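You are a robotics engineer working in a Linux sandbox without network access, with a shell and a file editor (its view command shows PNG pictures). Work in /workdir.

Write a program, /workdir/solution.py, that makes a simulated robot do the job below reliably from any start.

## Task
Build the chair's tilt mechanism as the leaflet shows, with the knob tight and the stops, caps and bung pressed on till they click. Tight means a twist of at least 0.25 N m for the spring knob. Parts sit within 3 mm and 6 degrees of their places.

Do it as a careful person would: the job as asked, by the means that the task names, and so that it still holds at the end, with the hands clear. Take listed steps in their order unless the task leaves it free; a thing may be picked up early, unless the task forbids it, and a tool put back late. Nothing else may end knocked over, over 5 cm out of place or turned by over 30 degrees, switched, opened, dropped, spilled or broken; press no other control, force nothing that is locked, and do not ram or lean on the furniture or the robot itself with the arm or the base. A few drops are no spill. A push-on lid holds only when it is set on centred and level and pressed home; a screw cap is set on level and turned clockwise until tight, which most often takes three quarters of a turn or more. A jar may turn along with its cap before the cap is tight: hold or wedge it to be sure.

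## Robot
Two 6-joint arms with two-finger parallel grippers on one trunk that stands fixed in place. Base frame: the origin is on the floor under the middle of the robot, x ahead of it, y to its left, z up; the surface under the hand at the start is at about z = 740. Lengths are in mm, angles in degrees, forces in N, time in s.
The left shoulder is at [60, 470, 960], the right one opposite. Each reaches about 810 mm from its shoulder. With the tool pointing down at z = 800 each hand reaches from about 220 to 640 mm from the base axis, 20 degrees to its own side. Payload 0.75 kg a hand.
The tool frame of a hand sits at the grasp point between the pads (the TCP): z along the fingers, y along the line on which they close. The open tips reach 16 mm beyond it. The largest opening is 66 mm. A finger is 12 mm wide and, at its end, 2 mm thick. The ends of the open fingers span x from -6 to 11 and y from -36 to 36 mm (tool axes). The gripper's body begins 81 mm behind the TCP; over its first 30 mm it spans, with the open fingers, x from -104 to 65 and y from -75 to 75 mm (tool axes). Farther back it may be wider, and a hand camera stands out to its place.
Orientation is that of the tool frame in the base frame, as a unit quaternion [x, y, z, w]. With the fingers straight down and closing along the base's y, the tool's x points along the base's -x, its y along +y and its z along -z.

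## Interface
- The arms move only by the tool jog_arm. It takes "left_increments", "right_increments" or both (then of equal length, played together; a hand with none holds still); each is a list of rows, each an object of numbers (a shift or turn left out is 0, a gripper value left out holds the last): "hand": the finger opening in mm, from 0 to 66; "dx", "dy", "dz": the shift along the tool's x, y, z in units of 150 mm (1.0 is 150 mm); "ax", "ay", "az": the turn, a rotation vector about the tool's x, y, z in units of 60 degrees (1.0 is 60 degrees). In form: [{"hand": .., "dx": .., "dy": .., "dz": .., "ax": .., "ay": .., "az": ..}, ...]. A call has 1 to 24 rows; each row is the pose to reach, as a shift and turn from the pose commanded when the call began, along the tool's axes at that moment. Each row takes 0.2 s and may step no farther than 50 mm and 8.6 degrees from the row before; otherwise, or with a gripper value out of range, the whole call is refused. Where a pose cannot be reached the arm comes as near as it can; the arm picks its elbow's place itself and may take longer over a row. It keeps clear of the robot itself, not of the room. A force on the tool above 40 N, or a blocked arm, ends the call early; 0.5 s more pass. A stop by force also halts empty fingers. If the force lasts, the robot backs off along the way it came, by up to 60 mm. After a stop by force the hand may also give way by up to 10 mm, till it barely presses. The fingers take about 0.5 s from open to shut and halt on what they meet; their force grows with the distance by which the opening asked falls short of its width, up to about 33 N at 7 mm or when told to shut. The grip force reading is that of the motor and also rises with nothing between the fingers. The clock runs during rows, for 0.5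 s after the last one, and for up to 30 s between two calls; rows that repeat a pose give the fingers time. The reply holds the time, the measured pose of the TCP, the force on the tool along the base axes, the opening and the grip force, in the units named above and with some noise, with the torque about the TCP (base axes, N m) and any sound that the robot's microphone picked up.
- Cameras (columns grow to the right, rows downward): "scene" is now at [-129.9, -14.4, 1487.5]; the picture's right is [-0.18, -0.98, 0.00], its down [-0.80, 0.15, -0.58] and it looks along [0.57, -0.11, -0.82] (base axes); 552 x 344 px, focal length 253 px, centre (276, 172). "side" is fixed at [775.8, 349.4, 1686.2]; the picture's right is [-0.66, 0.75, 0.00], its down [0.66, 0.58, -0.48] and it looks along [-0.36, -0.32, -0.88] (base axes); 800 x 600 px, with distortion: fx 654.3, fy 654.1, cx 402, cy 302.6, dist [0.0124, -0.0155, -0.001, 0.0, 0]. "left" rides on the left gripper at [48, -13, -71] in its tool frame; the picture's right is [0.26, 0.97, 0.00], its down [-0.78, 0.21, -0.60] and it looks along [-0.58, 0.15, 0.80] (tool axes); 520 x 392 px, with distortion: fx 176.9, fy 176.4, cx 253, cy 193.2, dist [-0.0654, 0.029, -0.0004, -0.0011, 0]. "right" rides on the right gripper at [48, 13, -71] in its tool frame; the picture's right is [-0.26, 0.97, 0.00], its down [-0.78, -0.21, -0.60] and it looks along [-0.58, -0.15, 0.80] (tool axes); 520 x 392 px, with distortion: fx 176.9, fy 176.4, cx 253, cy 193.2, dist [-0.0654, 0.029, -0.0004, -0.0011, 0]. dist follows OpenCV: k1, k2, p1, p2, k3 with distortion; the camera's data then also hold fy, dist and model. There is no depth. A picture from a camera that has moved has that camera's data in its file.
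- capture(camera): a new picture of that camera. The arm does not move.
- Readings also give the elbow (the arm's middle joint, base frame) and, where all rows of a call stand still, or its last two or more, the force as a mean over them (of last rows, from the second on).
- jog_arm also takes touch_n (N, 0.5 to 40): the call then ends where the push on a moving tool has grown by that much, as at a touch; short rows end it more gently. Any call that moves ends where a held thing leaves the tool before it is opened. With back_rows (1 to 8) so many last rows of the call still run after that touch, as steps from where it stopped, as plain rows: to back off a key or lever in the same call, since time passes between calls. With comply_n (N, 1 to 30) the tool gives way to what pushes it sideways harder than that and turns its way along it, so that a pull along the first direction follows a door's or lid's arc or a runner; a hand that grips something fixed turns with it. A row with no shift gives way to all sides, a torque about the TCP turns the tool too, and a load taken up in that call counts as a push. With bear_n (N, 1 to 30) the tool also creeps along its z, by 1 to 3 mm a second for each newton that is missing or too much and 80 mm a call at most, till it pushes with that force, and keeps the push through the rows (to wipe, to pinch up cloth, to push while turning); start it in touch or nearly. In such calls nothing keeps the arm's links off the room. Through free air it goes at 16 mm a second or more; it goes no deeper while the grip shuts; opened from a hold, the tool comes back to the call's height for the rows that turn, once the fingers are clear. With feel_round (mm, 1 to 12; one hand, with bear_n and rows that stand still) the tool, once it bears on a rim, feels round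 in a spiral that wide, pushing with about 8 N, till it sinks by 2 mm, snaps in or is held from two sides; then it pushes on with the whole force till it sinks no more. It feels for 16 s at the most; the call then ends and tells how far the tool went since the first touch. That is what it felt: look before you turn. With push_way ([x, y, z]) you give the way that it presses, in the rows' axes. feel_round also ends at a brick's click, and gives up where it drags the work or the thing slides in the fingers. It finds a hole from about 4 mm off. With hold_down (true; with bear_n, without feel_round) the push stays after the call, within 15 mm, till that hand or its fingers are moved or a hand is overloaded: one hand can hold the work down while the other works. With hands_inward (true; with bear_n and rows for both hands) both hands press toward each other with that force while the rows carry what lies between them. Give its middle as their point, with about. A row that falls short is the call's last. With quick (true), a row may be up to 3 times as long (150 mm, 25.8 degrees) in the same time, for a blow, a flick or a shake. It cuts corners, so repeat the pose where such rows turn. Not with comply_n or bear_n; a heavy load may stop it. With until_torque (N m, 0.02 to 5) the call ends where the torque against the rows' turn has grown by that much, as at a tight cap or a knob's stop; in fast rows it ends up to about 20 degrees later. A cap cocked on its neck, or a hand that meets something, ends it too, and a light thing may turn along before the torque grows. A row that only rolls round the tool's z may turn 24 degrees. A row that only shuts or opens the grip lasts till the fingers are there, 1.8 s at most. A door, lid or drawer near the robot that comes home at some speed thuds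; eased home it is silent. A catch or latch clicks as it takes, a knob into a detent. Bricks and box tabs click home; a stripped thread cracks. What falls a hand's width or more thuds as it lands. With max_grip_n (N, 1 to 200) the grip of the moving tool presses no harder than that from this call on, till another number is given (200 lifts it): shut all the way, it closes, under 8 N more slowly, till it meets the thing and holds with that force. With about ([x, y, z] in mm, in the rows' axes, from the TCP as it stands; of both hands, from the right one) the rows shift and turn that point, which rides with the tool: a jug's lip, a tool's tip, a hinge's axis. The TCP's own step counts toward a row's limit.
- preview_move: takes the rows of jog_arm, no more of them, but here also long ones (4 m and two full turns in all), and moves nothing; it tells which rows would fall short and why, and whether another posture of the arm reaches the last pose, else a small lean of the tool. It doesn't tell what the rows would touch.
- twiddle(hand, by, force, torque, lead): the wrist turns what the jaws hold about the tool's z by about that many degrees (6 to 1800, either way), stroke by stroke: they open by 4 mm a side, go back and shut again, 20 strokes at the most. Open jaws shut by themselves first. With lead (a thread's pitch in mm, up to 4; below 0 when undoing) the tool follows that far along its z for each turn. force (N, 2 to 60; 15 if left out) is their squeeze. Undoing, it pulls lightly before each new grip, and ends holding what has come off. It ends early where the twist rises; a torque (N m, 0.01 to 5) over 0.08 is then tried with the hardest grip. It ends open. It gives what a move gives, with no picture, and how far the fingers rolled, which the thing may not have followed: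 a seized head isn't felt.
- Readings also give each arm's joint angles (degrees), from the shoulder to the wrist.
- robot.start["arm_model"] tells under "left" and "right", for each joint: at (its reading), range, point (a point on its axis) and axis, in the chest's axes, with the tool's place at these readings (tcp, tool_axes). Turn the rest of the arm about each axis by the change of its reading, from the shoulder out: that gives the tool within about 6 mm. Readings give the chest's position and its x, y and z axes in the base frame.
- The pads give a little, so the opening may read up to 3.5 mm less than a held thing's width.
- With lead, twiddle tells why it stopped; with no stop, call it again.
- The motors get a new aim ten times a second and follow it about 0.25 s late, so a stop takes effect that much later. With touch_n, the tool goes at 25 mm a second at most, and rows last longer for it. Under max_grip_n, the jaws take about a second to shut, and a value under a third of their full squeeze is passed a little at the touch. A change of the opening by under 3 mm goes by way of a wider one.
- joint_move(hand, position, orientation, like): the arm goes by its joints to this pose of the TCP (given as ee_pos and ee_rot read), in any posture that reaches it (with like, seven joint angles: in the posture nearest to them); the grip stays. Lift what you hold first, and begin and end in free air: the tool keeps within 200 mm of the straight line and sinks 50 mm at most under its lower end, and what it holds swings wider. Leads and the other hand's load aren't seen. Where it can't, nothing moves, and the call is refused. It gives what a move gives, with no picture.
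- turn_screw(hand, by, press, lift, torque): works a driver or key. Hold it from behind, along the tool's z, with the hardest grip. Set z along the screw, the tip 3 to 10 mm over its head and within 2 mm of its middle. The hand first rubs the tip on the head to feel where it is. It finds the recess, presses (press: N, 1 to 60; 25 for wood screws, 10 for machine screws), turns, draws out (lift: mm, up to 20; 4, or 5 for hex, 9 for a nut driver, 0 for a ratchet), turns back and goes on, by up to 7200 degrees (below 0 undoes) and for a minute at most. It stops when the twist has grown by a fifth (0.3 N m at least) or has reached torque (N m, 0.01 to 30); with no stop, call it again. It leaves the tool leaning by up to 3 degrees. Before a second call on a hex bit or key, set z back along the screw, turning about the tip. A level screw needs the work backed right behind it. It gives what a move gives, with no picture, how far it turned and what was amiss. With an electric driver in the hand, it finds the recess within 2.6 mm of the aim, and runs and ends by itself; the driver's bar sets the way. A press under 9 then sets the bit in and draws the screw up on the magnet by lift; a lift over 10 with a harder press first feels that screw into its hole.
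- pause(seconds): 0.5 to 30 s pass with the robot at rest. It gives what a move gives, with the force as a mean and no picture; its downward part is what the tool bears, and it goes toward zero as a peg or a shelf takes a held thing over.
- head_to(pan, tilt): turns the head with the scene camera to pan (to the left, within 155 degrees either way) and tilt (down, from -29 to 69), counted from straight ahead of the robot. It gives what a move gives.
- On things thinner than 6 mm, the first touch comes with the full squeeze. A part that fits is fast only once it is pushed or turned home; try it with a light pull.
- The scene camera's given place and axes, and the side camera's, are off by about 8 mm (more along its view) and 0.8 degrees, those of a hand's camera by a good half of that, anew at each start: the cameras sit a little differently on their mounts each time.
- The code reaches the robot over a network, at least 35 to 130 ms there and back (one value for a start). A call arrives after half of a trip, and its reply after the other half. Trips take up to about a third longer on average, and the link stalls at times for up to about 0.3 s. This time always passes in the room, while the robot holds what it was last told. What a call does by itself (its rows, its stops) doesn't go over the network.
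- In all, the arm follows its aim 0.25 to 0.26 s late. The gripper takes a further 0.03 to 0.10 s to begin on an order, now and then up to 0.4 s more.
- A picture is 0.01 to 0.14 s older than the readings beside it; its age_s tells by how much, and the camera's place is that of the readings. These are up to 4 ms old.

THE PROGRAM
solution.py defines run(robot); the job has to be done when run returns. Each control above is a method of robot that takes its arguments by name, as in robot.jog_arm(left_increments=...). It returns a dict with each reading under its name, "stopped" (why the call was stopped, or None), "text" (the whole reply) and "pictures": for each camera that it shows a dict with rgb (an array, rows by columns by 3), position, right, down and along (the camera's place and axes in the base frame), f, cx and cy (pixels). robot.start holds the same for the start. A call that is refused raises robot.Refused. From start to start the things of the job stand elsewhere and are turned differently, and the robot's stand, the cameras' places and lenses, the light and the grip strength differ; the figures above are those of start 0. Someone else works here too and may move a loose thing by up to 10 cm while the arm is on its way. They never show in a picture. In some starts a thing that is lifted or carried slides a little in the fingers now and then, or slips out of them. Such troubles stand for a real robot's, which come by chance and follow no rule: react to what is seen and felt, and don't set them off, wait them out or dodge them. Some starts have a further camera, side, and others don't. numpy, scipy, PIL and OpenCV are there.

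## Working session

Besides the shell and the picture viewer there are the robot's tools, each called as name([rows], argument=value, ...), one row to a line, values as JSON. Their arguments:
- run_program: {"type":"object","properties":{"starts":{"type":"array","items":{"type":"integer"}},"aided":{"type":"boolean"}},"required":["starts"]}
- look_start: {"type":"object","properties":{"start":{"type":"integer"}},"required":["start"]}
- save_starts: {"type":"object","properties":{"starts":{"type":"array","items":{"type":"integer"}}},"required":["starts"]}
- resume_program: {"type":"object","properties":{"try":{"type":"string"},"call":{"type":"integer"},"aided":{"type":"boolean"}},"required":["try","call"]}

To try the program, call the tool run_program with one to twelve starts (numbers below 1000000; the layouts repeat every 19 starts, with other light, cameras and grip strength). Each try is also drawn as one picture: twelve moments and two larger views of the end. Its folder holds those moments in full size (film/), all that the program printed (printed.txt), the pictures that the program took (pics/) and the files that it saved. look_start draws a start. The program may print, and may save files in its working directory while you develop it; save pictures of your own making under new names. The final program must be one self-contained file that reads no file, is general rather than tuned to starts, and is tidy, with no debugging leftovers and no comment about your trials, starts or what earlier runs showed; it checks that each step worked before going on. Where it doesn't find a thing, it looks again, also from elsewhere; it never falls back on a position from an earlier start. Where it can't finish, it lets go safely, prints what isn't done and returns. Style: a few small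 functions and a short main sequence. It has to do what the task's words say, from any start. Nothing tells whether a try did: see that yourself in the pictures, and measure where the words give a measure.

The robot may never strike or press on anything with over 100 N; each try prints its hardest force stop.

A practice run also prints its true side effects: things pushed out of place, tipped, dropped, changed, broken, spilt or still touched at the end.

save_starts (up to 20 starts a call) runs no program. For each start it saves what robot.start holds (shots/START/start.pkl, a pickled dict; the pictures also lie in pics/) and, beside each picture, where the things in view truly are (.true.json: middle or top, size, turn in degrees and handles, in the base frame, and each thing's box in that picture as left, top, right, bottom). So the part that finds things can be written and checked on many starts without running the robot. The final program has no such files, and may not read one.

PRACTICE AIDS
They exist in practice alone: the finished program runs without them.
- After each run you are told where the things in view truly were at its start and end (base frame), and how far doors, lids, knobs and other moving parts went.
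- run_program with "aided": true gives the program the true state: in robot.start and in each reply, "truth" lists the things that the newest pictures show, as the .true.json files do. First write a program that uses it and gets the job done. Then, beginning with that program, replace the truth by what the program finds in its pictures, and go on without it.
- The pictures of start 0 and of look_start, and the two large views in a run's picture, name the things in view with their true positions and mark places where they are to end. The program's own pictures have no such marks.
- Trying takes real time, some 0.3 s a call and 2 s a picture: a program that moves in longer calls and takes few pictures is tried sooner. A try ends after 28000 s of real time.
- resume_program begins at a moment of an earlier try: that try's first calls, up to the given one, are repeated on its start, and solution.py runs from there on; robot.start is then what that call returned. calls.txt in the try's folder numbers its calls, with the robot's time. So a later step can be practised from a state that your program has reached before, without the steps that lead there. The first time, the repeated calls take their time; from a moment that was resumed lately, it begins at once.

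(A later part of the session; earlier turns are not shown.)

```bash
cd /workdir/src; cat arm.py parts.py
```

```text
from parts import *
def say(*a): #dbg
    with open("out.txt", "a") as f: print(*a, file=f) #dbg
from scipy.optimize import least_squares

JOINTS = [0, 1, 3, 4, 5, 6]
PLAY = np.array([0.26, 0.68, 0.42, 0.1, 0.1, 0.2])
SAFE = 910.0
SAG = np.array([0, 0.55, 0, 0, 0, 0])
STIFFNESS = np.array([78, 190, 212, 44, 66, 25.0])


class Trouble(Exception):
    """Something did not go as planned."""


def gap_between(A, B):
    """Shift and turn from A to B along the base axes."""
    return np.r_[B[:3, 3] - A[:3, 3], Rotation.from_matrix(B[:3, :3] @ A[:3, :3].T).as_rotvec(degrees=True)]


def between(A, B, share):
    d = gap_between(A, B) * share
    return pose(A[:3, 3] + d[:3], to_pose(d)[:3, :3] @ A[:3, :3])


class Chain:
    """An arm's kinematics; joint angles are in degrees."""

    def __init__(self, start, hand):
        model, chest = start["arm_model"][hand], np.array(start["chest position"])
        self.at, self.range = np.array(model["at"])[JOINTS], np.array(model["range"])[JOINTS]
        self.points, self.axes = np.array(model["point"])[JOINTS] + chest, unit(np.array(model["axis"])[JOINTS])
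        self.tool = pose(model["tcp"] + chest, Rotation.from_matrix(np.transpose(model["tool_axes"])).as_matrix())

    def place(self, q):
        """The tool's pose, and how it changes with each joint."""
        turns = Rotation.from_rotvec(self.axes * (q - self.at)[:, None], degrees=True).as_matrix()
        R, p, axes, points = np.eye(3), np.zeros(3), np.zeros((6, 3)), np.zeros((6, 3))
        for k, (step, axis, point) in enumerate(zip(turns, self.axes, self.points)):
            axes[k], points[k] = R @ axis, R @ point + p
            R, p = R @ step, p + R @ (point - step @ point)
        T = pose(p, R) @ self.tool
        return T, np.vstack([np.radians(np.cross(axes, T[:3, 3] - points)).T, axes.T])

    def solve(self, T, q):
        """The joint angles near q that give the pose T, or None."""
        q = np.array(q, float)
        for _ in range(30):
            now, J = self.place(q)
            miss = gap_between(now, T)
            if np.abs(miss).max() < 0.005:
                inside = np.all((q > self.range[:, 0] + 3) & (q < self.range[:, 1] - 3))
                return q if inside else None
            step = np.linalg.solve(J.T @ J + 1e-4 * np.eye(6), J.T @ miss)
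            q += step * min(1, 25 / np.abs(step).max())
        return None

    def posture(self, T):
        """Joint angles for the pose T with the elbow up and the wrist bent down, or None."""
        upper, fore, hand = (np.linalg.norm(b - a) for a, b in ((self.points[1], self.points[2]),
                             (self.points[2], self.points[4]), (self.points[4], self.tool[:3, 3])))
        wrist = T[:3, 3] - hand * T[:3, 2] - self.points[1]
        far = np.linalg.norm(wrist)
        if not 150 < far < upper + fore - 5:
            return None
        slope = np.degrees(np.arccos(wrist[2] / far))
        lift = np.degrees(np.arccos((upper ** 2 + far ** 2 - fore ** 2) / (2 * upper * far)))
        drop = np.degrees(np.arccos((fore ** 2 + far ** 2 - upper ** 2) / (2 * fore * far)))
        shoulder = slope - lift - np.degrees(np.arccos(unit(self.points[2] - self.points[1])[2])) + self.at[1]
        q = np.array([np.degrees(np.arctan2(wrist[1], wrist[0])) * self.axes[0, 2], shoulder, slope + drop - shoulder, 0, 0, 0])
        straight, J = self.place(q)
        F = frame(J[3:, 3], np.cross(J[3:, 4], J[3:, 3]))
        q[3:] = Rotation.from_matrix(F.T @ T[:3, :3] @ straight[:3, :3].T @ F).as_euler("ZYZ", degrees=True)
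        q[5] *= np.sign(J[3:, 3] @ J[3:, 5])
        return self.solve(T, q) if q[4] > 12 and abs(q[3]) < 135 else None


def tool_axes(heading, pitch):
    """Fingers that close level, the camera's side toward the heading, and the tips swung that way by pitch."""
    return turn(Z, heading) @ turn(Y, -pitch) @ np.diag([1.0, -1, -1])


class Arm:
    """One arm with its hand camera. Poses are true ones, as far as the readings' errors are known."""

    def __init__(self, robot, hand):
        self.robot, self.hand, self.side = robot, hand, 1 if hand == "left" else -1
        self.chain = Chain(robot.start, hand)
        self.read(robot.start)
        self.mount = inv(self.chain.place(self.q)[0]) @ View(robot.start["pictures"][hand]).place
        self.aim, self.error, self.white, self.busy = self.q + SAG, np.zeros(9), np.ones(3), None

    def read(self, reply):
        self.reply, self.gap = reply, reply[self.hand + "_finger_gap"]
        q = np.array(reply[self.hand + "_joint angles"])[JOINTS]
        told = pose(reply[self.hand + "_ee_pos"], Rotation.from_quat(reply[self.hand + "_ee_rot"]).as_matrix())
        now, J = self.chain.place(q)
        self.q = q + np.linalg.solve(J.T @ J + 0.3 * np.eye(6), J.T @ gap_between(now, told))

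    def true(self, q=None, error=None):
        q, error = self.q if q is None else q, self.error if error is None else error
        return pose(error[6:]) @ self.chain.place(q + error[:6])[0]

    def solve(self, T, near):
        q = self.chain.solve(pose(-self.error[6:]) @ T, near + self.error[:6])
        return None if q is None else q - self.error[:6]

    def reach(self, T):
        q = self.solve(T, self.q)
        if q is None:
            raise Trouble("a pose is out of reach")
        return q

    def posture(self, T):
        q = self.chain.posture(pose(-self.error[6:]) @ T)
        return None if q is None else q - self.error[:6]

    def jog(self, aims, grip=None, **options):
        """Commands these joint angles, one row each; tells whether they ran through without a stop on torque."""
        back = inv(self.chain.place(self.aim)[0])
        rows = [to_vector(back @ self.chain.place(q)[0]) / (150, 150, 150, 60, 60, 60) for q in aims]
        rows = [dict(zip(("dx", "dy", "dz", "ax", "ay", "az"), map(float, row))) for row in rows]
        if grip is not None:
            rows[0]["hand"] = float(grip)
        self.read(self.robot.jog_arm(**{self.hand + "_increments": rows}, **options))
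        self.aim = self.q + SAG if self.reply["stopped"] else np.array(aims[-1])
        if self.reply["stopped"] and not (options and "torque" in self.reply["stopped"]):
            raise Trouble("the %s arm was stopped: %s" % (self.hand, self.reply["stopped"]))
        return not self.reply["stopped"]

    def follow(self, path, grip=None, trust=0.7):
        """Runs along joint angles, leading each joint by its friction, and learns from where it ends."""
        aims, last, lead = [], self.q, self.aim - self.q - SAG
        for q in path:
            moves = np.clip((np.abs(q - last) - 0.02) / 0.06, 0, 1)
            lead = moves * np.sign(q - last) * PLAY + (1 - moves) * np.clip(lead, -PLAY, PLAY)
            aims.append(q + SAG + lead)
            last = q
        aims = self.subdivide([self.aim] + aims)
        for k in range(0, len(aims), 20):
            rows = aims[k:k + 20]
            self.jog(rows + rows[-1:] * (k + 20 >= len(aims)), grip)
        self.aim = self.aim + trust * (self.q - path[-1])

    def subdivide(self, aims):
        out = []
        for a, b in zip(aims, aims[1:]):
            d = gap_between(self.chain.place(a)[0], self.chain.place(b)[0])
            n = int(max(np.linalg.norm(d[:3]) / 44, np.linalg.norm(d[3:]) / 7.6, np.abs(b - a).max() / 12)) + 1
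            out += [a + (b - a) * (k + 1) / n for k in range(n)]
        return out

    def line(self, T, step):
        """Joint angles along the straight way to T, as far as the arm can go, and whether that is all the way."""
        path, A = [self.q], self.true()
        d = gap_between(A, T)
        n = int(max(np.linalg.norm(d[:3]) / step, np.linalg.norm(d[3:]) / 6)) + 1
        for k in range(n):
            q = self.solve(between(A, T, (k + 1) / n), path[-1])
            if q is None or np.abs(q - path[-1]).max() > 45:
                break
            path.append(q)
        return path, len(path) > n

    def move(self, T, grip=None, within=None, step=30.0, trust=0.7):
        """Goes straight to T, and corrects until it is within so many mm."""
        for _ in range(5):
            path, whole = self.line(T, step)
            if not whole:
                raise Trouble("a pose is out of reach")
            self.follow(path[1:], grip, trust)
            if within is None or np.linalg.norm(gap_between(self.true(), T) * (1, 1, 1, 0.5, 0.5, 0.5)) < within:
                break

    def retreat(self, shift):
        """Goes off by this shift, and upward where the arm cannot."""
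        T = pose(shift) @ self.true()
        path = self.line(T, 10)[0]
        self.follow(path + self.climb(path[-1], T[2, 3])[1:])

    def land(self, T, way, at=(0, 0, 0), first=()):
        """Comes up to T along the way, each joint from one side, till this point of the tool lands well."""
        q = self.reach(T)
        back = self.reach(pose(-4 * way) @ T) - q
        back = np.sign(back) * np.maximum(np.abs(back), 0.3)
        for _ in range(4):
            self.follow([*first, q + back, q + back, q + back / 2, q])
            miss, first = apply(self.true(), at) - apply(T, at), ()
            say('  land', miss)
            if np.linalg.norm(miss - way * (miss @ way) / 2) < 1:
                break

    def roll(self, by, step, **options):
        """Turns the last joint alone."""
        shares = np.linspace(0, by, int(abs(by) / step) + 2)[1:]
        return self.jog([self.aim + (0, 0, 0, 0, 0, share) for share in shares], **options)

    def travel(self, T, grip=None, height=SAFE):
        """Goes up, over by its joints, and down to T."""
        end = self.posture(T)
        if end is None:
            raise Trouble("a pose is out of reach")
        rise, sink = self.climb(self.q, height), self.climb(end, height)
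        over = np.linspace(rise[-1], sink[-1], int(np.abs(rise[-1] - sink[-1]).max() / 6) + 2)[1:]
        for q in over[:-1]:
            while self.true(q)[2, 3] < height - 15:
                q[1] -= 1
        self.follow(rise[1:] + list(over) + sink[-2::-1], grip)

    def climb(self, q, height):
        """Joint angles from q up to a height: straight as far as the arm reaches, then by the shoulder."""
        path = [q]
        while self.true(path[-1])[2, 3] < height - 1:
            T = self.true(path[-1])
            q = self.solve(pose(Z * min(30, height - T[2, 3])) @ T, path[-1])
            smooth = q is not None and np.abs(q - path[-1]).max() < 20
            path.append(q if smooth else path[-1] - (0, 2.5, 0, 0, 0, 0))
        return path

    def push(self, force, q, at=(0, 0, 10), way=None, steps=3):
        """Leans the soft joints beyond the angles q so far that a point of the tool pushes with this force.

        Each joint is also led by its friction, for a move along the way.
        """
        T, J = self.chain.place(q)
        levers = np.degrees(J[:3]) + np.cross(J[3:].T, T[:3, :3] @ at).T
        lean = np.degrees(levers.T @ force / 1000 / STIFFNESS)
        rates = np.linalg.solve(J.T @ J + 1e-3 * np.eye(6), J[:3].T @ unit(force if way is None else way))
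        aim = q + SAG + lean + PLAY * np.clip(rates / 0.015, -1, 1)
        self.jog(self.subdivide(list(np.linspace(self.aim, aim, steps + 1))) + [aim])

    def relax(self):
        self.push(np.zeros(3), self.q, steps=2)

    def grip(self, opening):
        self.jog([self.aim], opening)

    def look(self):
        """A picture, with the joint angles and the opening that go with it."""
        view = View(self.robot.capture(camera=self.hand)["pictures"][self.hand])
        view.q, view.gap = self.q, self.gap
        return self.situate(view)

    def situate(self, view):
        view.place, view.white, view.maps = self.true(view.q) @ self.mount, self.white, {}
        view.veils = [(FINGERS[s], inv(self.mount) @ pose(Y * s * view.gap / 2)) for s in (-1, 1)] + [RAIL]
        return view

    def outward(self, spot):
        return heading_of(spot - self.chain.points[1])

    def distance(self, spots):
        """How far the spots are from the shoulder, seen from above."""
        return np.linalg.norm(spots[..., :2] - self.chain.points[1, :2], axis=-1)

    def viewpoint(self, spot, heading, pitch, distance):
        """The tool pose from which the camera has the spot ahead of the fingers."""
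        R = tool_axes(heading, pitch)
        return pose(spot - R @ (self.mount[:3, 3] + Z * distance), R)

    def park(self, grip=None):
        T = pose((360, 400 * self.side, 960), tool_axes(-120 * self.side, 0))
        if grip is not None or np.linalg.norm(gap_between(T, self.true())) > 30:
            self.travel(T, grip)

    def fit_mount(self, views):
        """Finds how the camera sits on the hand from the outlines of the fingers."""
        fingers = {s: finger_model(s, "finger") for s in (-1, 1)}
        shifts, score = grid(*[np.arange(-13.5, 14, 1.5)] * 3), 0
        for view in views[:3]:
            for s in (-1, 1):
                T = inv(self.mount) @ pose(Y * s * view.gap / 2)
                moves = np.tile(T, (len(shifts), 1, 1))
                moves[:, :3, 3] -= shifts @ T[:3, :3].T
                score = score + scan(view, (fingers[s], T), [], moves, 2.5)
        first, nominal = shifts[np.argmax(score)], self.mount

        def mount(x):
            return pose(x[:3]) @ nominal @ to_pose(np.r_[0, 0, 0, x[3:]])

        def finger(view, s):
            return lambda x: inv(mount(x)) @ pose(Y * s * view.gap / 2)

        scenes = [(v, fingers[s], finger(v, s), lambda x, v=v, s=s: [(FINGERS[-s], finger(v, -s)(x))])
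                  for v in views for s in (-1, 1)]
        x = fit(scenes, (8, 8, 8, 0.3, 0.3, 0.3), (5, 3, 2, 2), np.r_[first, 0, 0, 0], 1.5)[0]
        self.mount = mount(x)
from edge import *

TABLE, TRAY, CRADLE = 740.0, 752.0, 776.0
PEGS = [(-19, -72, 0), (19, -72, 0), (12, 90, 0)]
PIVOT, STUD = np.array([0, -10, 30.0]), np.array([0, 46, 0.0])


def plate_model():
    solids = [box((-75, 75), (-110, 110), (0, 4), "dark"), Rod(4.8, 4, 58, "veil", STUD),
              Rod(5, 58, 91, "steel", STUD), Rod((5, 4), 91, 92, "steel", STUD)]
    solids += [Rod(4, 0, 4, None, (x, y, 0)) for x in (-60, 60) for y in (-95, 95)]
    solids += [Rod(2.5, 11.5, 11.8, "steel", peg) for peg in PEGS]
    for x in (-1, 1):
        solids += [box((31.3 * x, 45.1 * x), (-26, 6), (4, 19), "dark"),
                   Rod(16, 31.3 * x, 45.1 * x, "dark", PIVOT, X), Rod(8.3, 31.3 * x, 45.1 * x, None, PIVOT, X)]
    return solids


def rocker_model():
    barrel, socket = (0, -56, 14), (0, -107, 0)
    return [box((-30, 30), (-132, -68.4), (0, 28), "steel"), box((-26, 26), (-68.4, 54), (0, 7), "steel"),
            Rod(13.8, -30, 30, "steel", barrel, X), Rod(18, 28, 50, "steel", socket), Rod(14, 28, 50, None, socket),
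            Rod(5.8, 0, 7, None), box((-30, 30), (-112, -104), (10, 18), None), Rod(5.2, -30, 30, None, barrel, X)]


def cap_model(radius, height, bore, paint):
    return [Rod((radius - 0.7, radius), 0, 0.7, paint), Rod(radius, 0.7, height - 0.9, paint),
            Rod((radius, radius - 0.9), height - 0.9, height, paint), Rod(bore, 0, height - 4, None)]


def finger_model(side, paint):
    wedge = [(x, y, 16) for x in (8.5, -1.6) for y in (0, 0.3)] + grid((19.9, -17.4), (3.9, 21.4), (-36,)).tolist()
    root = [(x, y, z) for y in (4, 24.5) for x, z in ((20, -36), (-17.4, -36), (27, -56), (21, -80), (-22, -80), (-22, -52))]
    return [Block(np.multiply(wedge, (1, side, 1)), paint), Block(np.multiply(root, (1, side, 1)), "veil"),
            Rod(13.5, 4.5 * side, 24.5 * side, "veil", (14.8, 0, -51.2), Y)]


MODELS = {
    "plate": plate_model(),
    "rocker": rocker_model(),
    "stop": cap_model(8.6, 12, 2.6, "yellow"),
    "bush": [Rod((7.1, 7.85), 0, 1, "white"), Rod(7.85, 1, 14, "white"), Rod(11.85, 14, 22, "white"), Rod(5.2, 0, 22, None)],
    "pin": [Rod((3.4, 4.9), 0, 3, "brass"), Rod(4.9, 3, 122, "brass"), Rod(9.55, 122, 137, "brass")],
    "pin cap": cap_model(10.1, 18, 5.2, "red"),
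    "lever": [Rod((2.6, 3.6), 0, 2, "steel"), Rod(3.6, 2, 152, "steel"), Rod(6.5, 73, 77, "steel"),
              box((-6, 6), (-15.3, 15.3), (151, 198), "dark")],
    "lever cap": cap_model(8.1, 18, 3.8, "blue"),
    "seat": [Rod(18.4, 0, 6.5, "brass"), Rod(10.2, 6.5, 12, "brass"), Rod(5.5, 0, 12, None)],
    "spring": [Rod((13.9, 15.1), 0, 1.7, "green"), Rod(15.1, 1.7, 42.3, "green"), Rod((15.1, 13.9), 42.3, 44, "green"),
               Rod(11.5, 0, 44, None)],
    "washer": [Rod(18.2, 0, 5, "white"), Rod(5.8, 0, 5, None)],
    "knob": [Rod(20, 0, 14, "dark"), Rod(23.6, 14, 31, "dark"), Rod((23.6, 21.6), 31, 33, "dark")],
    "bung": [Rod(13.7, 0, 13, "orange"), Rod(18, 13, 25, "orange")],
}
FINGERS = {side: finger_model(side, "veil") for side in (-1, 1)}
RAIL = ([box((-40, 40), (8, 30), (5, 10), "veil")], np.eye(4))


def corners(name):
    return np.vstack([apply(s.place, s.corners) for s in MODELS[name] if s.paint])


def middle(name):
    return (corners(name).min(0) + corners(name).max(0)) / 2


def skin(name):
    """Points all over the part."""
    return np.vstack([apply(s.place, s.edges(1000 * X, 8)[:, :3]) for s in MODELS[name] if s.paint])


def shell(low, high, step):
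    """Points on the walls between two level rectangles, each given as (x from, x to, y from, y to, z)."""
    points = []
    for x0, x1, y0, y1, z in np.linspace(low, high, int(abs(high[4] - low[4]) / step) + 2):
        xs, ys = (np.linspace(a, b, int(abs(b - a) / step) + 2) for a, b in ((x0, x1), (y0, y1)))
        points += [grid(xs, (y0, y1), (z,)), grid((x0, x1), ys, (z,))]
    return np.unique(np.vstack(points), axis=0)


FINGER_SHELL = np.vstack([shell((-1.6, 8.5, 0, 2, 16), (-17.4, 20, 3.9, 21.4, -36), 4),
                          shell((-22, 28, 4, 24.5, -42), (-22, 28, 4, 24.5, -80), 7)])
BODY_SHELL = np.vstack([shell((-35, 35, -75, 75, -81), (-35, 35, -75, 75, -150), 14),
                        shell((-104, -35, -25, 25, -103), (-104, -35, -25, 25, -150), 14),
                        shell((30, 66, -35, 35, -66), (30, 66, -35, 35, -110), 12),
                        grid(np.arange(-35, 36, 7), np.linspace(-75, 75, 22), [-81]),
                        grid(np.linspace(-104, -35, 11), np.linspace(-25, 25, 8), [-103]),
                        grid(np.linspace(30, 66, 6), np.arange(-35, 36, 7), [-66])])


def hand_model(opening):
    fingers = [Block(s.corners + side * opening / 2 * Y, "veil") for side in (-1, 1) for s in FINGERS[side][:2]]
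    return fingers + [box((-35, 35), (-75, 75), (-210, -81), "veil"), box((-104, -35), (-25, 25), (-150, -103), "veil"),
                      box((30, 66), (-35, 35), (-110, -66), "veil")]


def hand_shell(openings):
    finger = np.vstack([FINGER_SHELL + Y * opening / 2 for opening in np.ravel(openings)])
    return np.vstack([finger, finger * (1, -1, 1), BODY_SHELL])


class Kind:
    """How a part is handled. It goes in along its -z, with the end at its origin first.

    spot: where the pads take it; width: its width there; beyond: how far the tips pass that spot;
    entry: how far from its place it meets the rim that it must pass; force: the hardest push that it may need;
    leans: the angles between tool and part for fitting it, the best one first; tilts: how it can rest;
    support: what the other hand does meanwhile; spins: the turns about its z that leave it the same, if it is
    not round; stage: how far from its place a rod is taken anew, and where; bore: the radius of a blind hole.
    """

    def __init__(self, spot, width, beyond, entry, force, leans, tilts, support=None, spins=None, stage=None, bore=0):
        self.spot, self.width, self.beyond, self.entry, self.force = np.array(spot, float), width, beyond, entry, force
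        self.leans, self.tilts, self.support, self.spins, self.stage, self.bore = leans, tilts, support, spins, stage, bore


DOWN, LEVEL = (15, 0, 5, 10, 20, 25, 30, 35), (-55, -45, -50, -60, -65)
KINDS = {
    "stop": Kind((0, 0, 8), 17, 4.5, 8, 20, DOWN, (0, 90), bore=2.6),
    "rocker": Kind((0, -107, 41), 36, 9, 76, 8, DOWN, (0,), spins=(0,)),
    "bush": Kind((0, 0, 21), 23.7, 4, 13.5, 8, LEVEL, (0, 82, 180), "brace"),
    "pin": Kind((0, 0, 80), 10, 5, 122, 8, (-50, *LEVEL), (88,), "back", stage=(54, 132)),
    "pin cap": Kind((0, 0, 13), 20, 3, 15, 18, LEVEL, (0, 90), "back", bore=5.2),
    "lever": Kind((0, 0, 55), 7, 5, 74.5, 8, (-50, *LEVEL), (89,), "brace", spins=(0, 180), stage=(32, 90)),
    "lever cap": Kind((0, 0, 13), 16, 2, 14.5, 18, LEVEL, (0, 90), "back", bore=3.8),
    "seat": Kind((0, 0, 4.5), 37, 3, 69, 6, DOWN, (0, 180)),
    "spring": Kind((0, 0, 30), 30.5, 10, 8.5, 6, DOWN, (0, 90)),
    "washer": Kind((0, 0, 3), 36.4, 3.5, 18.5, 6, DOWN, (0,)),
    "knob": Kind((0, 0, 24), 47, 9, 14, 4, (0,), (0, 89, 180)),
    "bung": Kind((0, 0, 20), 36, 4.5, 13, 20, DOWN, (0, 65, 180)),
}


def sideways(x, y, side):
    return pose((x, y, PIVOT[2]), frame(side * X, Z))


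STEPS = [("stop", pose(np.add(peg, 4 * Z))) for peg in PEGS] + [
    ("rocker", pose(STUD + 16 * Z)),
    ("bush", sideways(31.1, PIVOT[1], 1)),
    ("bush", sideways(-31.1, PIVOT[1], -1)),
    ("pin", sideways(-69, PIVOT[1], 1)),
    ("pin cap", sideways(-53.1, PIVOT[1], -1)),
    ("lever", sideways(44.5, -62, -1)),
    ("lever cap", sideways(30, -62, 1)),
    ("seat", pose(STUD + 23 * Z)),
    ("spring", pose(STUD + 29.5 * Z)),
    ("washer", pose(STUD + 73.5 * Z)),
    ("knob", pose(STUD + 78.5 * Z)),
    ("bung", pose(PIVOT + (0, -51, 23))),
]
```

```bash
cd /workdir; python build.py aid y2; python -m pyflakes solution.py 2>&1 | head; tail -3 solution.py; cat src/dbg.py src/aid.py
```

```text
python3.13: No module named pyflakes
        robot.save()

UPTO, FAILS = 15, 3
from arm import *
import pickle, io, base64, zlib, time
np.set_printoptions(precision=1, suppress=True, linewidth=200, legacy='1.25')
RESUME = None


class Tap:
    """Logs every call."""
    def __init__(s, robot):
        s.r, s.start, s.Refused, s.log, s.n = robot, robot.start, robot.Refused, [], 0
        s.notes, s.seen, s.base = [], [], 0
        s.note(robot.start)
    def note(s, out):
        if out.get('truth'): s.seen = out['truth']
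    def __getattr__(s, name):
        def call(**k):
            out = getattr(s.r, name)(**k)
            s.n += 1
            s.log.append((name, k, out if name == 'capture' else {a: b for a, b in out.items() if a != 'pictures'})); s.note(out)
            return out
        return call
    def save(s):
        pickle.dump((s.start, s.log, s.base), open('log.pkl', 'wb'))
        pickle.dump(s.notes, open('notes.pkl', 'wb'))


def thing(truth, name, near=None):
    L = [t for t in truth if t['name'] == name]
    if near is not None: L.sort(key=lambda t: np.linalg.norm(np.array(t['centre'][:2]) - near[:2]))
    return L[0] if L else None



def extra(reply):
    return [l for l in reply['text'].split('\n') if l and not l.startswith(('left_', 'right_', 'chest', 'head pan', 'time_s', 'left joints', 'right joints', 'stops so far'))]


def checkpoint(tap, state, label=''):
    names = {id(v): k for k, v in globals().items() if isinstance(v, type)}
    class P(pickle.Pickler):
        def persistent_id(s, o):
            if o is tap: return 'robot'
            if isinstance(o, type) and id(o) in names: return names[id(o)]
            if isinstance(o, dict) and 'pictures' in o: return 'reply'
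    b = io.BytesIO(); P(b).dump((tap.n, state))
    open('state_%d.pkl' % tap.n, 'wb').write(b.getvalue())
    say('CHECKPOINT', tap.n, label, 'cpu', round(time.process_time()))


def restore(tap):
    class U(pickle.Unpickler):
        def persistent_load(s, k):
            return tap if k == 'robot' else tap.start if k == 'reply' else globals()[k]
    tap.n, state = U(io.BytesIO(zlib.decompress(base64.b64decode(RESUME)))).load()
    tap.base = tap.n
    return state
from survey import *

NAMES = {'socket rocker': 'rocker', 'pivot bush': 'bush', 'pivot pin': 'pin', 'paddle lever': 'lever', 'spring seat': 'seat', 'tension spring': 'spring',
         'thrust washer': 'washer', 'tilt stop': 'stop', 'pin cap': 'pin cap', 'lever cap': 'lever cap', 'spring knob': 'knob', 'socket bung': 'bung'}


def from_truth(truth):
    out, yaws = [], {1: 0, -1: 0}
    for t in truth:
        if t['name'] == 'socket rocker' and t['centre'][1] > 150: yaws[1] = t['yaw']
        if t['name'] == 'spring seat' and t['centre'][1] < -150: yaws[-1] = t['yaw'] + 90
    for t in truth:
        n, c = NAMES.get(t['name']), np.array(t['centre'], float)
        if n is None: continue
        side = 1 if c[1] > 0 else -1
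        if n == 'rocker': T = flat(*c[:2], t['yaw'], 760) @ pose(39 * Y)
        elif t['tilt'] > 60:
            axis = turn(Z, yaws[side]) @ Y * side
            T = pose(c - axis * t['size'][2] / 2, frame(axis, Z))
        else: T = pose((*c[:2], t['foot_top_z'][0]))
        out.append(Part(n, T))
    return out
```

run_program(starts=[38,39,41,42,43,46,47,52,53,54,55,56], aided=true)

```text
start 38: the simulator could not run this start; take another

start 39: the program did not end by itself; ended at 91 s after 60 calls; force stops 0; side effects: none; picture: runs/043_start39/film.png
truly, at the start (base frame, mm): cheek plate middle [461.0, 63.0, 786.0], turned -142.0 degrees; socket rocker middle [617.0, 344.0, 785.0], turned -4.0 degrees; pivot bush middle [446.0, 333.0, 776.0], turned 86.0 degrees; pivot bush middle [430.0, -188.0, 776.0], turned 85.0 degrees; pivot pin middle [350.0, -251.0, 776.0], turned -24.0 degrees; paddle lever middle [373.0, 360.0, 776.0], turned -56.0 degrees; spring seat middle [505.0, -192.0, 766.0], turned -95.0 degrees; tension spring middle [618.0, -191.0, 774.0], turned 148.0 degrees; thrust washer middle [493.0, -333.0, 764.0], turned -95.0 degrees; tilt stop middle [620.0, 164.0, 746.0], turned 74.0 degrees; tilt stop middle [634.0, 540.0, 746.0], turned -11.0 degrees; tilt stop middle [513.0, 365.0, 758.0], turned 137.0 degrees; pin cap middle [452.0, 416.0, 776.0], turned 5.0 degrees; lever cap middle [423.0, -274.0, 776.0], turned 58.0 degrees; spring knob middle [599.0, -260.0, 768.0], turned 176.0 degrees; socket bung middle [415.0, -420.0, 752.0], turned 113.0 degrees
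truly, at the end (base frame, mm): cheek plate middle [461.0, 63.0, 786.0], turned -142.0 degrees; socket rocker middle [617.0, 344.0, 785.0], turned -4.0 degrees; pivot bush middle [446.0, 333.0, 776.0], turned 86.0 degrees; pivot bush middle [430.0, -188.0, 776.0], turned 85.0 degrees; pivot pin middle [350.0, -251.0, 776.0], turned -24.0 degrees; paddle lever middle [373.0, 360.0, 776.0], turned -56.0 degrees; spring seat middle [505.0, -192.0, 766.0], turned -95.0 degrees; tension spring middle [618.0, -191.0, 774.0], turned 148.0 degrees; thrust washer middle [493.0, -333.0, 764.0], turned -95.0 degrees; tilt stop middle [620.0, 164.0, 746.0], turned 74.0 degrees; tilt stop middle [634.0, 540.0, 746.0], turned -11.0 degrees; tilt stop middle [513.0, 365.0, 758.0], turned 137.0 degrees; pin cap middle [452.0, 416.0, 776.0], turned 5.0 degrees; lever cap middle [423.0, -274.0, 776.0], turned 58.0 degrees; spring knob middle [599.0, -260.0, 768.0], turned 176.0 degrees; socket bung middle [415.0, -420.0, 752.0], turned 113.0 degrees

start 41: the program ran to its end; ended at 1131 s after 644 calls; force stops 0; side effects: none; picture: runs/043_start41/film.png
truly, at the start (base frame, mm): cheek plate middle [442.0, 25.0, 786.0], turned -61.0 degrees; socket rocker middle [547.0, 388.0, 785.0], turned 3.0 degrees; pivot bush middle [378.0, 358.0, 776.0], turned 93.0 degrees; pivot bush middle [398.0, -211.0, 776.0], turned 91.0 degrees; pivot pin middle [324.0, -281.0, 776.0], turned -22.0 degrees; paddle lever middle [302.0, 376.0, 776.0], turned -49.0 degrees; spring seat middle [473.0, -207.0, 766.0], turned -89.0 degrees; tension spring middle [571.0, -412.0, 762.0], turned -60.0 degrees; thrust washer middle [474.0, -349.0, 764.0], turned -89.0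 degrees; tilt stop middle [427.0, 348.0, 758.0], turned -82.0 degrees; tilt stop middle [518.0, 199.0, 746.0], turned -58.0 degrees; tilt stop middle [474.0, 179.0, 746.0], turned -2.0 degrees; pin cap middle [374.0, 441.0, 776.0], turned 11.0 degrees; lever cap middle [399.0, -297.0, 776.0], turned 63.0 degrees; spring knob middle [438.0, -147.0, 762.0], turned -86.0 degrees; socket bung middle [582.0, -196.0, 764.0], turned 45.0 degrees
truly, at the end (base frame, mm): cheek plate middle [363.0, -69.0, 786.0], turned -88.0 degrees; socket rocker middle [370.0, -68.0, 781.0], turned -88.0 degrees; pivot bush middle [351.0, -26.0, 770.0], turned 100.0 degrees; pivot bush middle [355.0, -126.0, 768.0], turned 172.0 degrees; pivot pin middle [355.0, -133.0, 768.0], turned -88.0 degrees; paddle lever middle [302.0, 376.0, 776.0], turned -38.0 degrees; spring seat middle [469.0, -212.0, 766.0], turned -88.0 degrees; tension spring middle [571.0, -412.0, 762.0], turned -60.0 degrees; thrust washer middle [475.0, -353.0, 764.0], turned -88.0 degrees; tilt stop middle [453.0, -77.0, 750.0], turned -51.0 degrees; tilt stop middle [292.0, -91.0, 750.0], turned -25.0 degrees; tilt stop middle [290.0, -54.0, 750.0], turned 92.0 degrees; pin cap middle [374.0, 441.0, 776.0], turned 12.0 degrees; lever cap middle [398.0, -303.0, 776.0], turned -88.0 degrees; spring knob middle [509.0, -279.0, 768.0], turned 86.0 degrees; socket bung middle [578.0, -198.0, 764.0], turned 47.0 degrees
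fitted 6

start 42: the simulator could not run this start; take another

start 43: the simulator could not run this start; take another

start 46: the simulator could not run this start; take another

start 47: the simulator could not run this start; take another

start 52: the simulator could not run this start; take another

start 53: the simulator could not run this start; take another

start 54: the program did not end by itself; ended at 88 s after 60 calls; force stops 0; side effects: none; picture: runs/043_start54/film.png
truly, at the start (base frame, mm): cheek plate middle [426.0, -62.0, 786.0], turned 178.0 degrees; socket rocker middle [558.0, 242.0, 785.0], turned -9.0 degrees; pivot bush middle [386.0, 246.0, 776.0], turned 81.0 degrees; pivot bush middle [381.0, -304.0, 776.0], turned 89.0 degrees; pivot pin middle [305.0, -372.0, 776.0], turned -27.0 degrees; paddle lever middle [316.0, 279.0, 776.0], turned -61.0 degrees; spring seat middle [456.0, -303.0, 766.0], turned -91.0 degrees; tension spring middle [524.0, -528.0, 762.0], turned 5.0 degrees; thrust washer middle [453.0, -445.0, 764.0], turned -91.0 degrees; tilt stop middle [292.0, 45.0, 746.0], turned -53.0 degrees; tilt stop middle [570.0, -23.0, 746.0], turned 149.0 degrees; tilt stop middle [577.0, -137.0, 746.0], turned -125.0 degrees; pin cap middle [399.0, 328.0, 776.0], turned 0.0 degrees; lever cap middle [379.0, -390.0, 776.0], turned 62.0 degrees; spring knob middle [591.0, -462.0, 766.0], turned 96.0 degrees; socket bung middle [585.0, -329.0, 764.0], turned -112.0 degrees
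truly, at the end (base frame, mm): cheek plate middle [426.0, -62.0, 786.0], turned 178.0 degrees; socket rocker middle [558.0, 242.0, 785.0], turned -9.0 degrees; pivot bush middle [386.0, 246.0, 776.0], turned 81.0 degrees; pivot bush middle [381.0, -304.0, 776.0], turned 89.0 degrees; pivot pin middle [305.0, -372.0, 776.0], turned -27.0 degrees; paddle lever middle [316.0, 279.0, 776.0], turned -61.0 degrees; spring seat middle [456.0, -303.0, 766.0], turned -91.0 degrees; tension spring middle [524.0, -528.0, 762.0], turned 5.0 degrees; thrust washer middle [453.0, -445.0, 764.0], turned -91.0 degrees; tilt stop middle [292.0, 45.0, 746.0], turned -53.0 degrees; tilt stop middle [570.0, -23.0, 746.0], turned 149.0 degrees; tilt stop middle [577.0, -137.0, 746.0], turned -125.0 degrees; pin cap middle [399.0, 328.0, 776.0], turned 0.0 degrees; lever cap middle [379.0, -390.0, 776.0], turned 62.0 degrees; spring knob middle [591.0, -462.0, 766.0], turned 96.0 degrees; socket bung middle [585.0, -329.0, 764.0], turned -112.0 degrees

start 55: the program did not end by itself; ended at 89 s after 60 calls; force stops 0; side effects: none; picture: runs/043_start55/film.png
truly, at the start (base frame, mm): cheek plate middle [476.0, -82.0, 786.0], turned 90.0 degrees; socket rocker middle [565.0, 320.0, 785.0], turned 0.0 degrees; pivot bush middle [395.0, 298.0, 776.0], turned 90.0 degrees; pivot bush middle [395.0, -263.0, 776.0], turned 90.0 degrees; pivot pin middle [320.0, -333.0, 776.0], turned -25.0 degrees; paddle lever middle [320.0, 320.0, 776.0], turned -52.0 degrees; spring seat middle [470.0, -260.0, 766.0], turned -90.0 degrees; tension spring middle [440.0, -192.0, 762.0], turned -94.0 degrees; thrust washer middle [470.0, -402.0, 764.0], turned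 -90.0 degrees; tilt stop middle [410.0, 471.0, 746.0], turned -30.0 degrees; tilt stop middle [656.0, 347.0, 746.0], turned -67.0 degrees; tilt stop middle [596.0, 190.0, 749.0], turned 177.0 degrees; pin cap middle [395.0, 381.0, 776.0], turned 8.0 degrees; lever cap middle [395.0, -349.0, 776.0], turned 63.0 degrees; spring knob middle [657.0, -347.0, 756.0], turned -36.0 degrees; socket bung middle [388.0, -462.0, 756.0], turned -142.0 degrees
truly, at the end (base frame, mm): cheek plate middle [476.0, -82.0, 786.0], turned 90.0 degrees; socket rocker middle [565.0, 320.0, 785.0], turned 0.0 degrees; pivot bush middle [395.0, 298.0, 776.0], turned 90.0 degrees; pivot bush middle [395.0, -263.0, 776.0], turned 90.0 degrees; pivot pin middle [320.0, -333.0, 776.0], turned -25.0 degrees; paddle lever middle [320.0, 320.0, 776.0], turned -52.0 degrees; spring seat middle [470.0, -260.0, 766.0], turned -90.0 degrees; tension spring middle [440.0, -192.0, 762.0], turned -94.0 degrees; thrust washer middle [470.0, -402.0, 764.0], turned -90.0 degrees; tilt stop middle [410.0, 471.0, 746.0], turned -30.0 degrees; tilt stop middle [656.0, 347.0, 746.0], turned -67.0 degrees; tilt stop middle [596.0, 190.0, 749.0], turned 177.0 degrees; pin cap middle [395.0, 381.0, 776.0], turned 8.0 degrees; lever cap middle [395.0, -349.0, 776.0], turned 63.0 degrees; spring knob middle [657.0, -347.0, 756.0], turned -36.0 degrees; socket bung middle [388.0, -462.0, 756.0], turned -142.0 degrees

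start 56: the program ran to its end; ended at 1894 s after 1057 calls; force stops 0; side effects: none; picture: runs/043_start56/film.png
truly, at the start (base frame, mm): cheek plate middle [514.0, -40.0, 786.0], turned 171.0 degrees; socket rocker middle [565.0, 220.0, 785.0], turned 0.0 degrees; pivot bush middle [395.0, 198.0, 776.0], turned 90.0 degrees; pivot bush middle [376.0, -346.0, 776.0], turned 98.0 degrees; pivot pin middle [311.0, -425.0, 776.0], turned -16.0 degrees; paddle lever middle [320.0, 220.0, 776.0], turned -52.0 degrees; spring seat middle [450.0, -333.0, 766.0], turned -82.0 degrees; tension spring middle [533.0, -203.0, 762.0], turned 167.0 degrees; thrust washer middle [469.0, -474.0, 764.0], turned -82.0 degrees; tilt stop middle [373.0, 34.0, 746.0], turned -152.0 degrees; tilt stop middle [419.0, 113.0, 758.0], turned -17.0 degrees; tilt stop middle [671.0, 223.0, 746.0], turned -158.0 degrees; pin cap middle [395.0, 281.0, 776.0], turned 8.0 degrees; lever cap middle [387.0, -432.0, 776.0], turned 70.0 degrees; spring knob middle [309.0, -298.0, 763.0], turned 65.0 degrees; socket bung middle [466.0, -585.0, 752.0], turned -31.0 degrees
truly, at the end (base frame, mm): cheek plate middle [372.0, -130.0, 786.0], turned -92.0 degrees; socket rocker middle [379.0, -130.0, 781.0], turned -91.0 degrees; pivot bush middle [364.0, -86.0, 770.0], turned 10.0 degrees; pivot bush middle [361.0, -172.0, 770.0], turned -5.0 degrees; pivot pin middle [362.0, -131.0, 769.0], turned 67.0 degrees; paddle lever middle [313.0, -72.0, 769.0], turned -90.0 degrees; spring seat middle [417.0, -131.0, 770.0], turned 133.0 degrees; tension spring middle [417.0, -131.0, 792.0], turned -62.0 degrees; thrust washer middle [417.0, -131.0, 816.0], turned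 148.0 degrees; tilt stop middle [299.0, -146.0, 750.0], turned -171.0 degrees; tilt stop middle [301.0, -108.0, 750.0], turned 71.0 degrees; tilt stop middle [461.0, -145.0, 750.0], turned -56.0 degrees; pin cap middle [365.0, -66.0, 769.0], turned 5.0 degrees; lever cap middle [309.0, -168.0, 771.0], turned -153.0 degrees; spring knob middle [418.0, -131.0, 835.0], turned -155.0 degrees; socket bung middle [311.0, -128.0, 808.0], turned -155.0 degrees
fitted 15
```

```bash
cd /workdir; ls runs | grep 043; for s in 39 54 55; do echo == $s; ls runs/043_start$s; cat runs/043_start$s/printed.txt | tail -5; tail -5 runs/043_start$s/out.txt; tail -3 runs/043_start$s/calls.txt; done; free -m; nproc; cat /sys/fs/cgroup/memory.max /sys/fs/cgroup/memory.peak /sys/fs/cgroup/memory.events 2>/dev/null; df -h /workdir /tmp
```

```text
043_start38
043_start39
043_start41
043_start42
043_start43
043_start46
043_start47
043_start52
043_start53
043_start54
043_start55
043_start56
== 39
calls.txt
film
film.png
out.txt
pics
printed.txt
solution.py
detect seat 0.63(509 -193) 0.21(511 353) 0.07(336 -323)
detect washer 0.92(494 -334) 0.24(454 349) 0.24(425 -203)
detect bush 0.80(435 -177) 0.64(450 320) 0.03(379 285) 0.32(433 -191)
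detect pin cap 0.83(456 406)
detect lever cap 0.75(428 -265)
58 88.7 s jog_arm
59 88.9 s capture
60 91.2 s jog_arm
== 54
calls.txt
film
film.png
out.txt
pics
printed.txt
solution.py
   errors [0.7 0.5 0.4 0.7 0.8 0.3] [2.7 1.  0.8 1.9 1.7 1.1]
detect rocker 0.69(571 287) 0.32(574 309) 0.33(568 271)
detect lever 0.75(307 185) 0.51(304 167) 0.19(594 -279)
detect pin 0.62(321 -300) 0.49(321 -310) 0.52(324 -283)
detect seat 0.73(469 -297) 0.29(598 -323) 0.12(322 -363)
58 85.9 s jog_arm
59 86.0 s capture
60 88.2 s jog_arm
== 55
calls.txt
film
film.png
out.txt
pics
printed.txt
solution.py
   errors [0.5 0.7 0.6 0.9 0.7 0.6] [1.1 3.3 1.8 2.2 1.4 2.1]
detect rocker 0.62(571 352) 0.29(570 371) 0.32(571 330)
detect lever 0.70(324 214) 0.52(324 196) 0.45(324 233)
detect pin 0.64(318 -270) 0.41(318 -289) 0.54(318 -258)
detect seat 0.75(469 -266) 0.32(605 197) 0.12(301 -410)
58 86.6 s jog_arm
59 86.7 s capture
60 88.8 s jog_arm
               total        used        free      shared  buff/cache   available
Mem:            3984         366        3542          13         299        3617
Swap:              0           0           0
2
Filesystem      Size  Used Avail Use% Mounted on
/dev/vda        252G  4.8G   77G   6% /
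/dev/vda        252G  4.8G   77G   6% /
```

```bash
cd /workdir; dmesg 2>/dev/null | tail -20; grep CHECKPOINT runs/043_start56/out.txt; grep -c . runs/043_start56/calls.txt; grep -c capture runs/043_start56/calls.txt; for s in 38 42 43 46 47 52 53; do echo == $s; ls -la --time-style=full-iso runs/043_start$s | tail -n +4 | head; done; ls -la --time-style=full-iso runs/043_start56 runs/043_start39 runs/043_start41
```

```text
CHECKPOINT 60 survey cpu 145
CHECKPOINT 217 stop cpu 167
CHECKPOINT 254 stop cpu 171
CHECKPOINT 324 stop cpu 181
CHECKPOINT 377 rocker cpu 184
CHECKPOINT 449 bush cpu 187
CHECKPOINT 496 bush cpu 191
CHECKPOINT 559 pin cpu 193
CHECKPOINT 593 pin cap cpu 195
CHECKPOINT 653 lever cpu 199
CHECKPOINT 675 lever cap cpu 200
CHECKPOINT 714 lever cap cpu 202
CHECKPOINT 772 lever cap cpu 204
CHECKPOINT 814 seat cpu 207
CHECKPOINT 852 spring cpu 211
CHECKPOINT 886 washer cpu 214
CHECKPOINT 901 knob cpu 216
CHECKPOINT 932 knob cpu 218
CHECKPOINT 1006 bung cpu 222
CHECKPOINT 1055 bung cpu 227
1057
176
== 38
drwxr-xr-x  2 agent agent   4096 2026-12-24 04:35:31.593887846 +0000 .link
-rw-r--r--  1 agent agent    639 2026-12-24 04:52:16.297924567 +0000 out.txt
drwxr-xr-x  2 agent agent   4096 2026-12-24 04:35:29.749701286 +0000 pics
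-rw-r--r--  1 agent agent      0 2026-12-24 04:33:28.876285021 +0000 printed.txt
-rw-r--r--  1 agent agent 100468 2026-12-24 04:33:28.268833117 +0000 solution.py
== 42
drwxr-xr-x  2 agent agent   4096 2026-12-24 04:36:18.569889563 +0000 .link
-rw-r--r--  1 agent agent     40 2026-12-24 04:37:51.037892943 +0000 out.txt
drwxr-xr-x  2 agent agent   4096 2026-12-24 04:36:16.587598594 +0000 pics
-rw-r--r--  1 agent agent      0 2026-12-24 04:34:12.883190488 +0000 printed.txt
-rw-r--r--  1 agent agent 100468 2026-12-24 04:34:12.327138661 +0000 solution.py
== 43
drwxr-xr-x  2 agent agent   4096 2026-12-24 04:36:07.053889142 +0000 .link
-rw-r--r--  1 agent agent    369 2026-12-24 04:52:21.161924745 +0000 out.txt
drwxr-xr-x  2 agent agent   4096 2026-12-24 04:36:05.127325827 +0000 pics
-rw-r--r--  1 agent agent      0 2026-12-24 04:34:09.497657229 +0000 printed.txt
-rw-r--r--  1 agent agent 100468 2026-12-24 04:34:08.938485763 +0000 solution.py
== 46
drwxr-xr-x  2 agent agent   4096 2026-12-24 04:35:27.045887680 +0000 .link
-rw-r--r--  1 agent agent    655 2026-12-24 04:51:52.445923695 +0000 out.txt
drwxr-xr-x  2 agent agent   4096 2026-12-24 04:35:25.042193766 +0000 pics
-rw-r--r--  1 agent agent      0 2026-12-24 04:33:26.924221767 +0000 printed.txt
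-rw-r--r--  1 agent agent 100468 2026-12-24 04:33:26.350172081 +0000 solution.py
== 47
drwxr-xr-x  2 agent agent   4096 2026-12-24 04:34:48.853886284 +0000 .link
-rw-r--r--  1 agent agent    710 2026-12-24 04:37:42.517892631 +0000 out.txt
drwxr-xr-x  2 agent agent   4096 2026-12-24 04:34:46.695741242 +0000 pics
-rw-r--r--  1 agent agent      0 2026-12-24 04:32:43.576680611 +0000 printed.txt
-rw-r--r--  1 agent agent 100468 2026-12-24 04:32:43.024705113 +0000 solution.py
== 52
drwxr-xr-x  2 agent agent   4096 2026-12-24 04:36:11.769889314 +0000 .link
-rw-r--r--  1 agent agent    252 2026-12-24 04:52:20.065924705 +0000 out.txt
drwxr-xr-x  2 agent agent   4096 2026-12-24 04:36:09.767301151 +0000 pics
-rw-r--r--  1 agent agent      0 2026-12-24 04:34:10.864017938 +0000 printed.txt
-rw-r--r--  1 agent agent 100468 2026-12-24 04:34:10.229437456 +0000 solution.py
== 53
drwxr-xr-x  2 agent agent   4096 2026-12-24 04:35:30.053887790 +0000 .link
-rw-r--r--  1 agent agent    218 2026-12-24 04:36:48.149890644 +0000 out.txt
drwxr-xr-x  2 agent agent   4096 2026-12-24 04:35:28.047743547 +0000 pics
-rw-r--r--  1 agent agent      0 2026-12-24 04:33:30.152516254 +0000 printed.txt
-rw-r--r--  1 agent agent 100468 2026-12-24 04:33:29.579668409 +0000 solution.py
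runs/043_start39:
total 1436
drwxr-xr-x  4 agent agent    4096 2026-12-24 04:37:27.449892080 +0000 .
drwxr-xr-x 82 agent agent    4096 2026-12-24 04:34:14.813885040 +0000 ..
-rw-r--r--  1 agent agent    1067 1970-01-01 00:00:00.000000000 +0000 calls.txt
drwxr-xr-x  2 agent agent    4096 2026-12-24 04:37:27.001892064 +0000 film
-rw-r--r--  1 agent agent 1340245 1970-01-01 00:00:00.000000000 +0000 film.png
-rw-r--r--  1 agent agent     620 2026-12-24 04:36:44.345890505 +0000 out.txt
drwxr-xr-x  2 agent agent    4096 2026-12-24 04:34:46.294353836 +0000 pics
-rw-r--r--  1 agent agent       0 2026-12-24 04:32:42.782264408 +0000 printed.txt
-rw-r--r--  1 agent agent  100468 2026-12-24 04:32:42.166472775 +0000 solution.py

runs/043_start41:
total 68076
drwxr-xr-x  4 agent agent     4096 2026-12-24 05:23:50.057993783 +0000 .
drwxr-xr-x 82 agent agent     4096 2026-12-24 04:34:14.813885040 +0000 ..
-rw-r--r--  1 agent agent    12779 1970-01-01 00:00:00.000000000 +0000 calls.txt
drwxr-xr-x  2 agent agent     4096 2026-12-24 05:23:49.993993780 +0000 film
-rw-r--r--  1 agent agent  1269099 1970-01-01 00:00:00.000000000 +0000 film.png
-rw-r--r--  1 agent agent 67818055 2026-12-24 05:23:21.373992734 +0000 log.pkl
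-rw-r--r--  1 agent agent    37296 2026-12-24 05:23:21.380687443 +0000 notes.pkl
-rw-r--r--  1 agent agent    19689 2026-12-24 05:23:03.614971182 +0000 out.txt
drwxr-xr-x  2 agent agent    12288 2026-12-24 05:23:03.245992072 +0000 pics
-rw-r--r--  1 agent agent        9 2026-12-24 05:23:21.305992732 +0000 printed.txt
-rw-r--r--  1 agent agent   100468 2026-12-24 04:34:14.821110492 +0000 solution.py
-rw-r--r--  1 agent agent    40051 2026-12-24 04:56:08.196200229 +0000 state_151.pkl
-rw-r--r--  1 agent agent    40052 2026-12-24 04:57:29.614871106 +0000 state_192.pkl
-rw-r--r--  1 agent agent    40052 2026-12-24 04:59:24.065590744 +0000 state_237.pkl
-rw-r--r--  1 agent agent    40208 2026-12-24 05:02:03.066223687 +0000 state_288.pkl
-rw-r--r--  1 agent agent    40332 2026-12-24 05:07:58.272832355 +0000 state_383.pkl
-rw-r--r--  1 agent agent    40164 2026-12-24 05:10:26.815000351 +0000 state_426.pkl
-rw-r--r--  1 agent agent    40879 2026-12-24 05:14:06.371233184 +0000 state_482.pkl
-rw-r--r--  1 agent agent    40669 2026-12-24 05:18:54.828159501 +0000 state_557.pkl
-rw-r--r--  1 agent agent    32968 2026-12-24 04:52:47.889602908 +0000 state_60.pkl
-rw-r--r--  1 agent agent    40669 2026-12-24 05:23:03.614971182 +0000 state_636.pkl

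runs/043_start56:
total 115204
drwxr-xr-x  4 agent agent      4096 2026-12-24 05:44:10.134038375 +0000 .
drwxr-xr-x 82 agent agent      4096 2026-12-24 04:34:14.813885040 +0000 ..
-rw-r--r--  1 agent agent     21537 1970-01-01 00:00:00.000000000 +0000 calls.txt
drwxr-xr-x  2 agent agent      4096 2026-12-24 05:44:09.662038358 +0000 film
-rw-r--r--  1 agent agent   1309200 1970-01-01 00:00:00.000000000 +0000 film.png
-rw-r--r--  1 agent agent 115527326 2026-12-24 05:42:48.634035397 +0000 log.pkl
-rw-r--r--  1 agent agent    101313 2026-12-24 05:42:48.638035397 +0000 notes.pkl
-rw-r--r--  1 agent agent     33007 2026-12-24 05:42:39.522616423 +0000 out.txt
drwxr-xr-x  2 agent agent     16384 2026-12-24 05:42:39.254035054 +0000 pics
-rw-r--r--  1 agent agent        10 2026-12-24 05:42:48.550035393 +0000 printed.txt
-rw-r--r--  1 agent agent    100468 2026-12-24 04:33:26.586273677 +0000 solution.py
-rw-r--r--  1 agent agent     37332 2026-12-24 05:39:17.683338813 +0000 state_1006.pkl
-rw-r--r--  1 agent agent     37331 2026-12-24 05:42:39.522616423 +0000 state_1055.pkl
-rw-r--r--  1 agent agent     40051 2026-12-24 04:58:17.937937785 +0000 state_217.pkl
-rw-r--r--  1 agent agent     40052 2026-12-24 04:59:42.943683759 +0000 state_254.pkl
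-rw-r--r--  1 agent agent     40053 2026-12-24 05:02:50.652398250 +0000 state_324.pkl
-rw-r--r--  1 agent agent     40158 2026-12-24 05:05:07.609131697 +0000 state_377.pkl
-rw-r--r--  1 agent agent     40332 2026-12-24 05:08:51.056370989 +0000 state_449.pkl
-rw-r--r--  1 agent agent     40164 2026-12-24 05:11:27.612257947 +0000 state_496.pkl
-rw-r--r--  1 agent agent     41061 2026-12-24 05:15:53.151006160 +0000 state_559.pkl
-rw-r--r--  1 agent agent     41292 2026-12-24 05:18:35.264137677 +0000 state_593.pkl
-rw-r--r--  1 agent agent     32968 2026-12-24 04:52:39.590199743 +0000 state_60.pkl
-rw-r--r--  1 agent agent     40693 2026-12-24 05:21:37.514347954 +0000 state_653.pkl
-rw-r--r--  1 agent agent     40665 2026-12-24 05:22:50.341254543 +0000 state_675.pkl
-rw-r--r--  1 agent agent     40668 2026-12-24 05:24:12.616457009 +0000 state_714.pkl
-rw-r--r--  1 agent agent     41441 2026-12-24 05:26:49.939314472 +0000 state_772.pkl
-rw-r--r--  1 agent agent     37178 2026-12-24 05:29:00.786024133 +0000 state_814.pkl
-rw-r--r--  1 agent agent     37178 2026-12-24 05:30:38.610151122 +0000 state_852.pkl
-rw-r--r--  1 agent agent     37333 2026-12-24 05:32:25.631841263 +0000 state_886.pkl
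-rw-r--r--  1 agent agent     37001 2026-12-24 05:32:53.706101990 +0000 state_901.pkl
-rw-r--r--  1 agent agent     36976 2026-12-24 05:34:17.909243361 +0000 state_932.pkl
```

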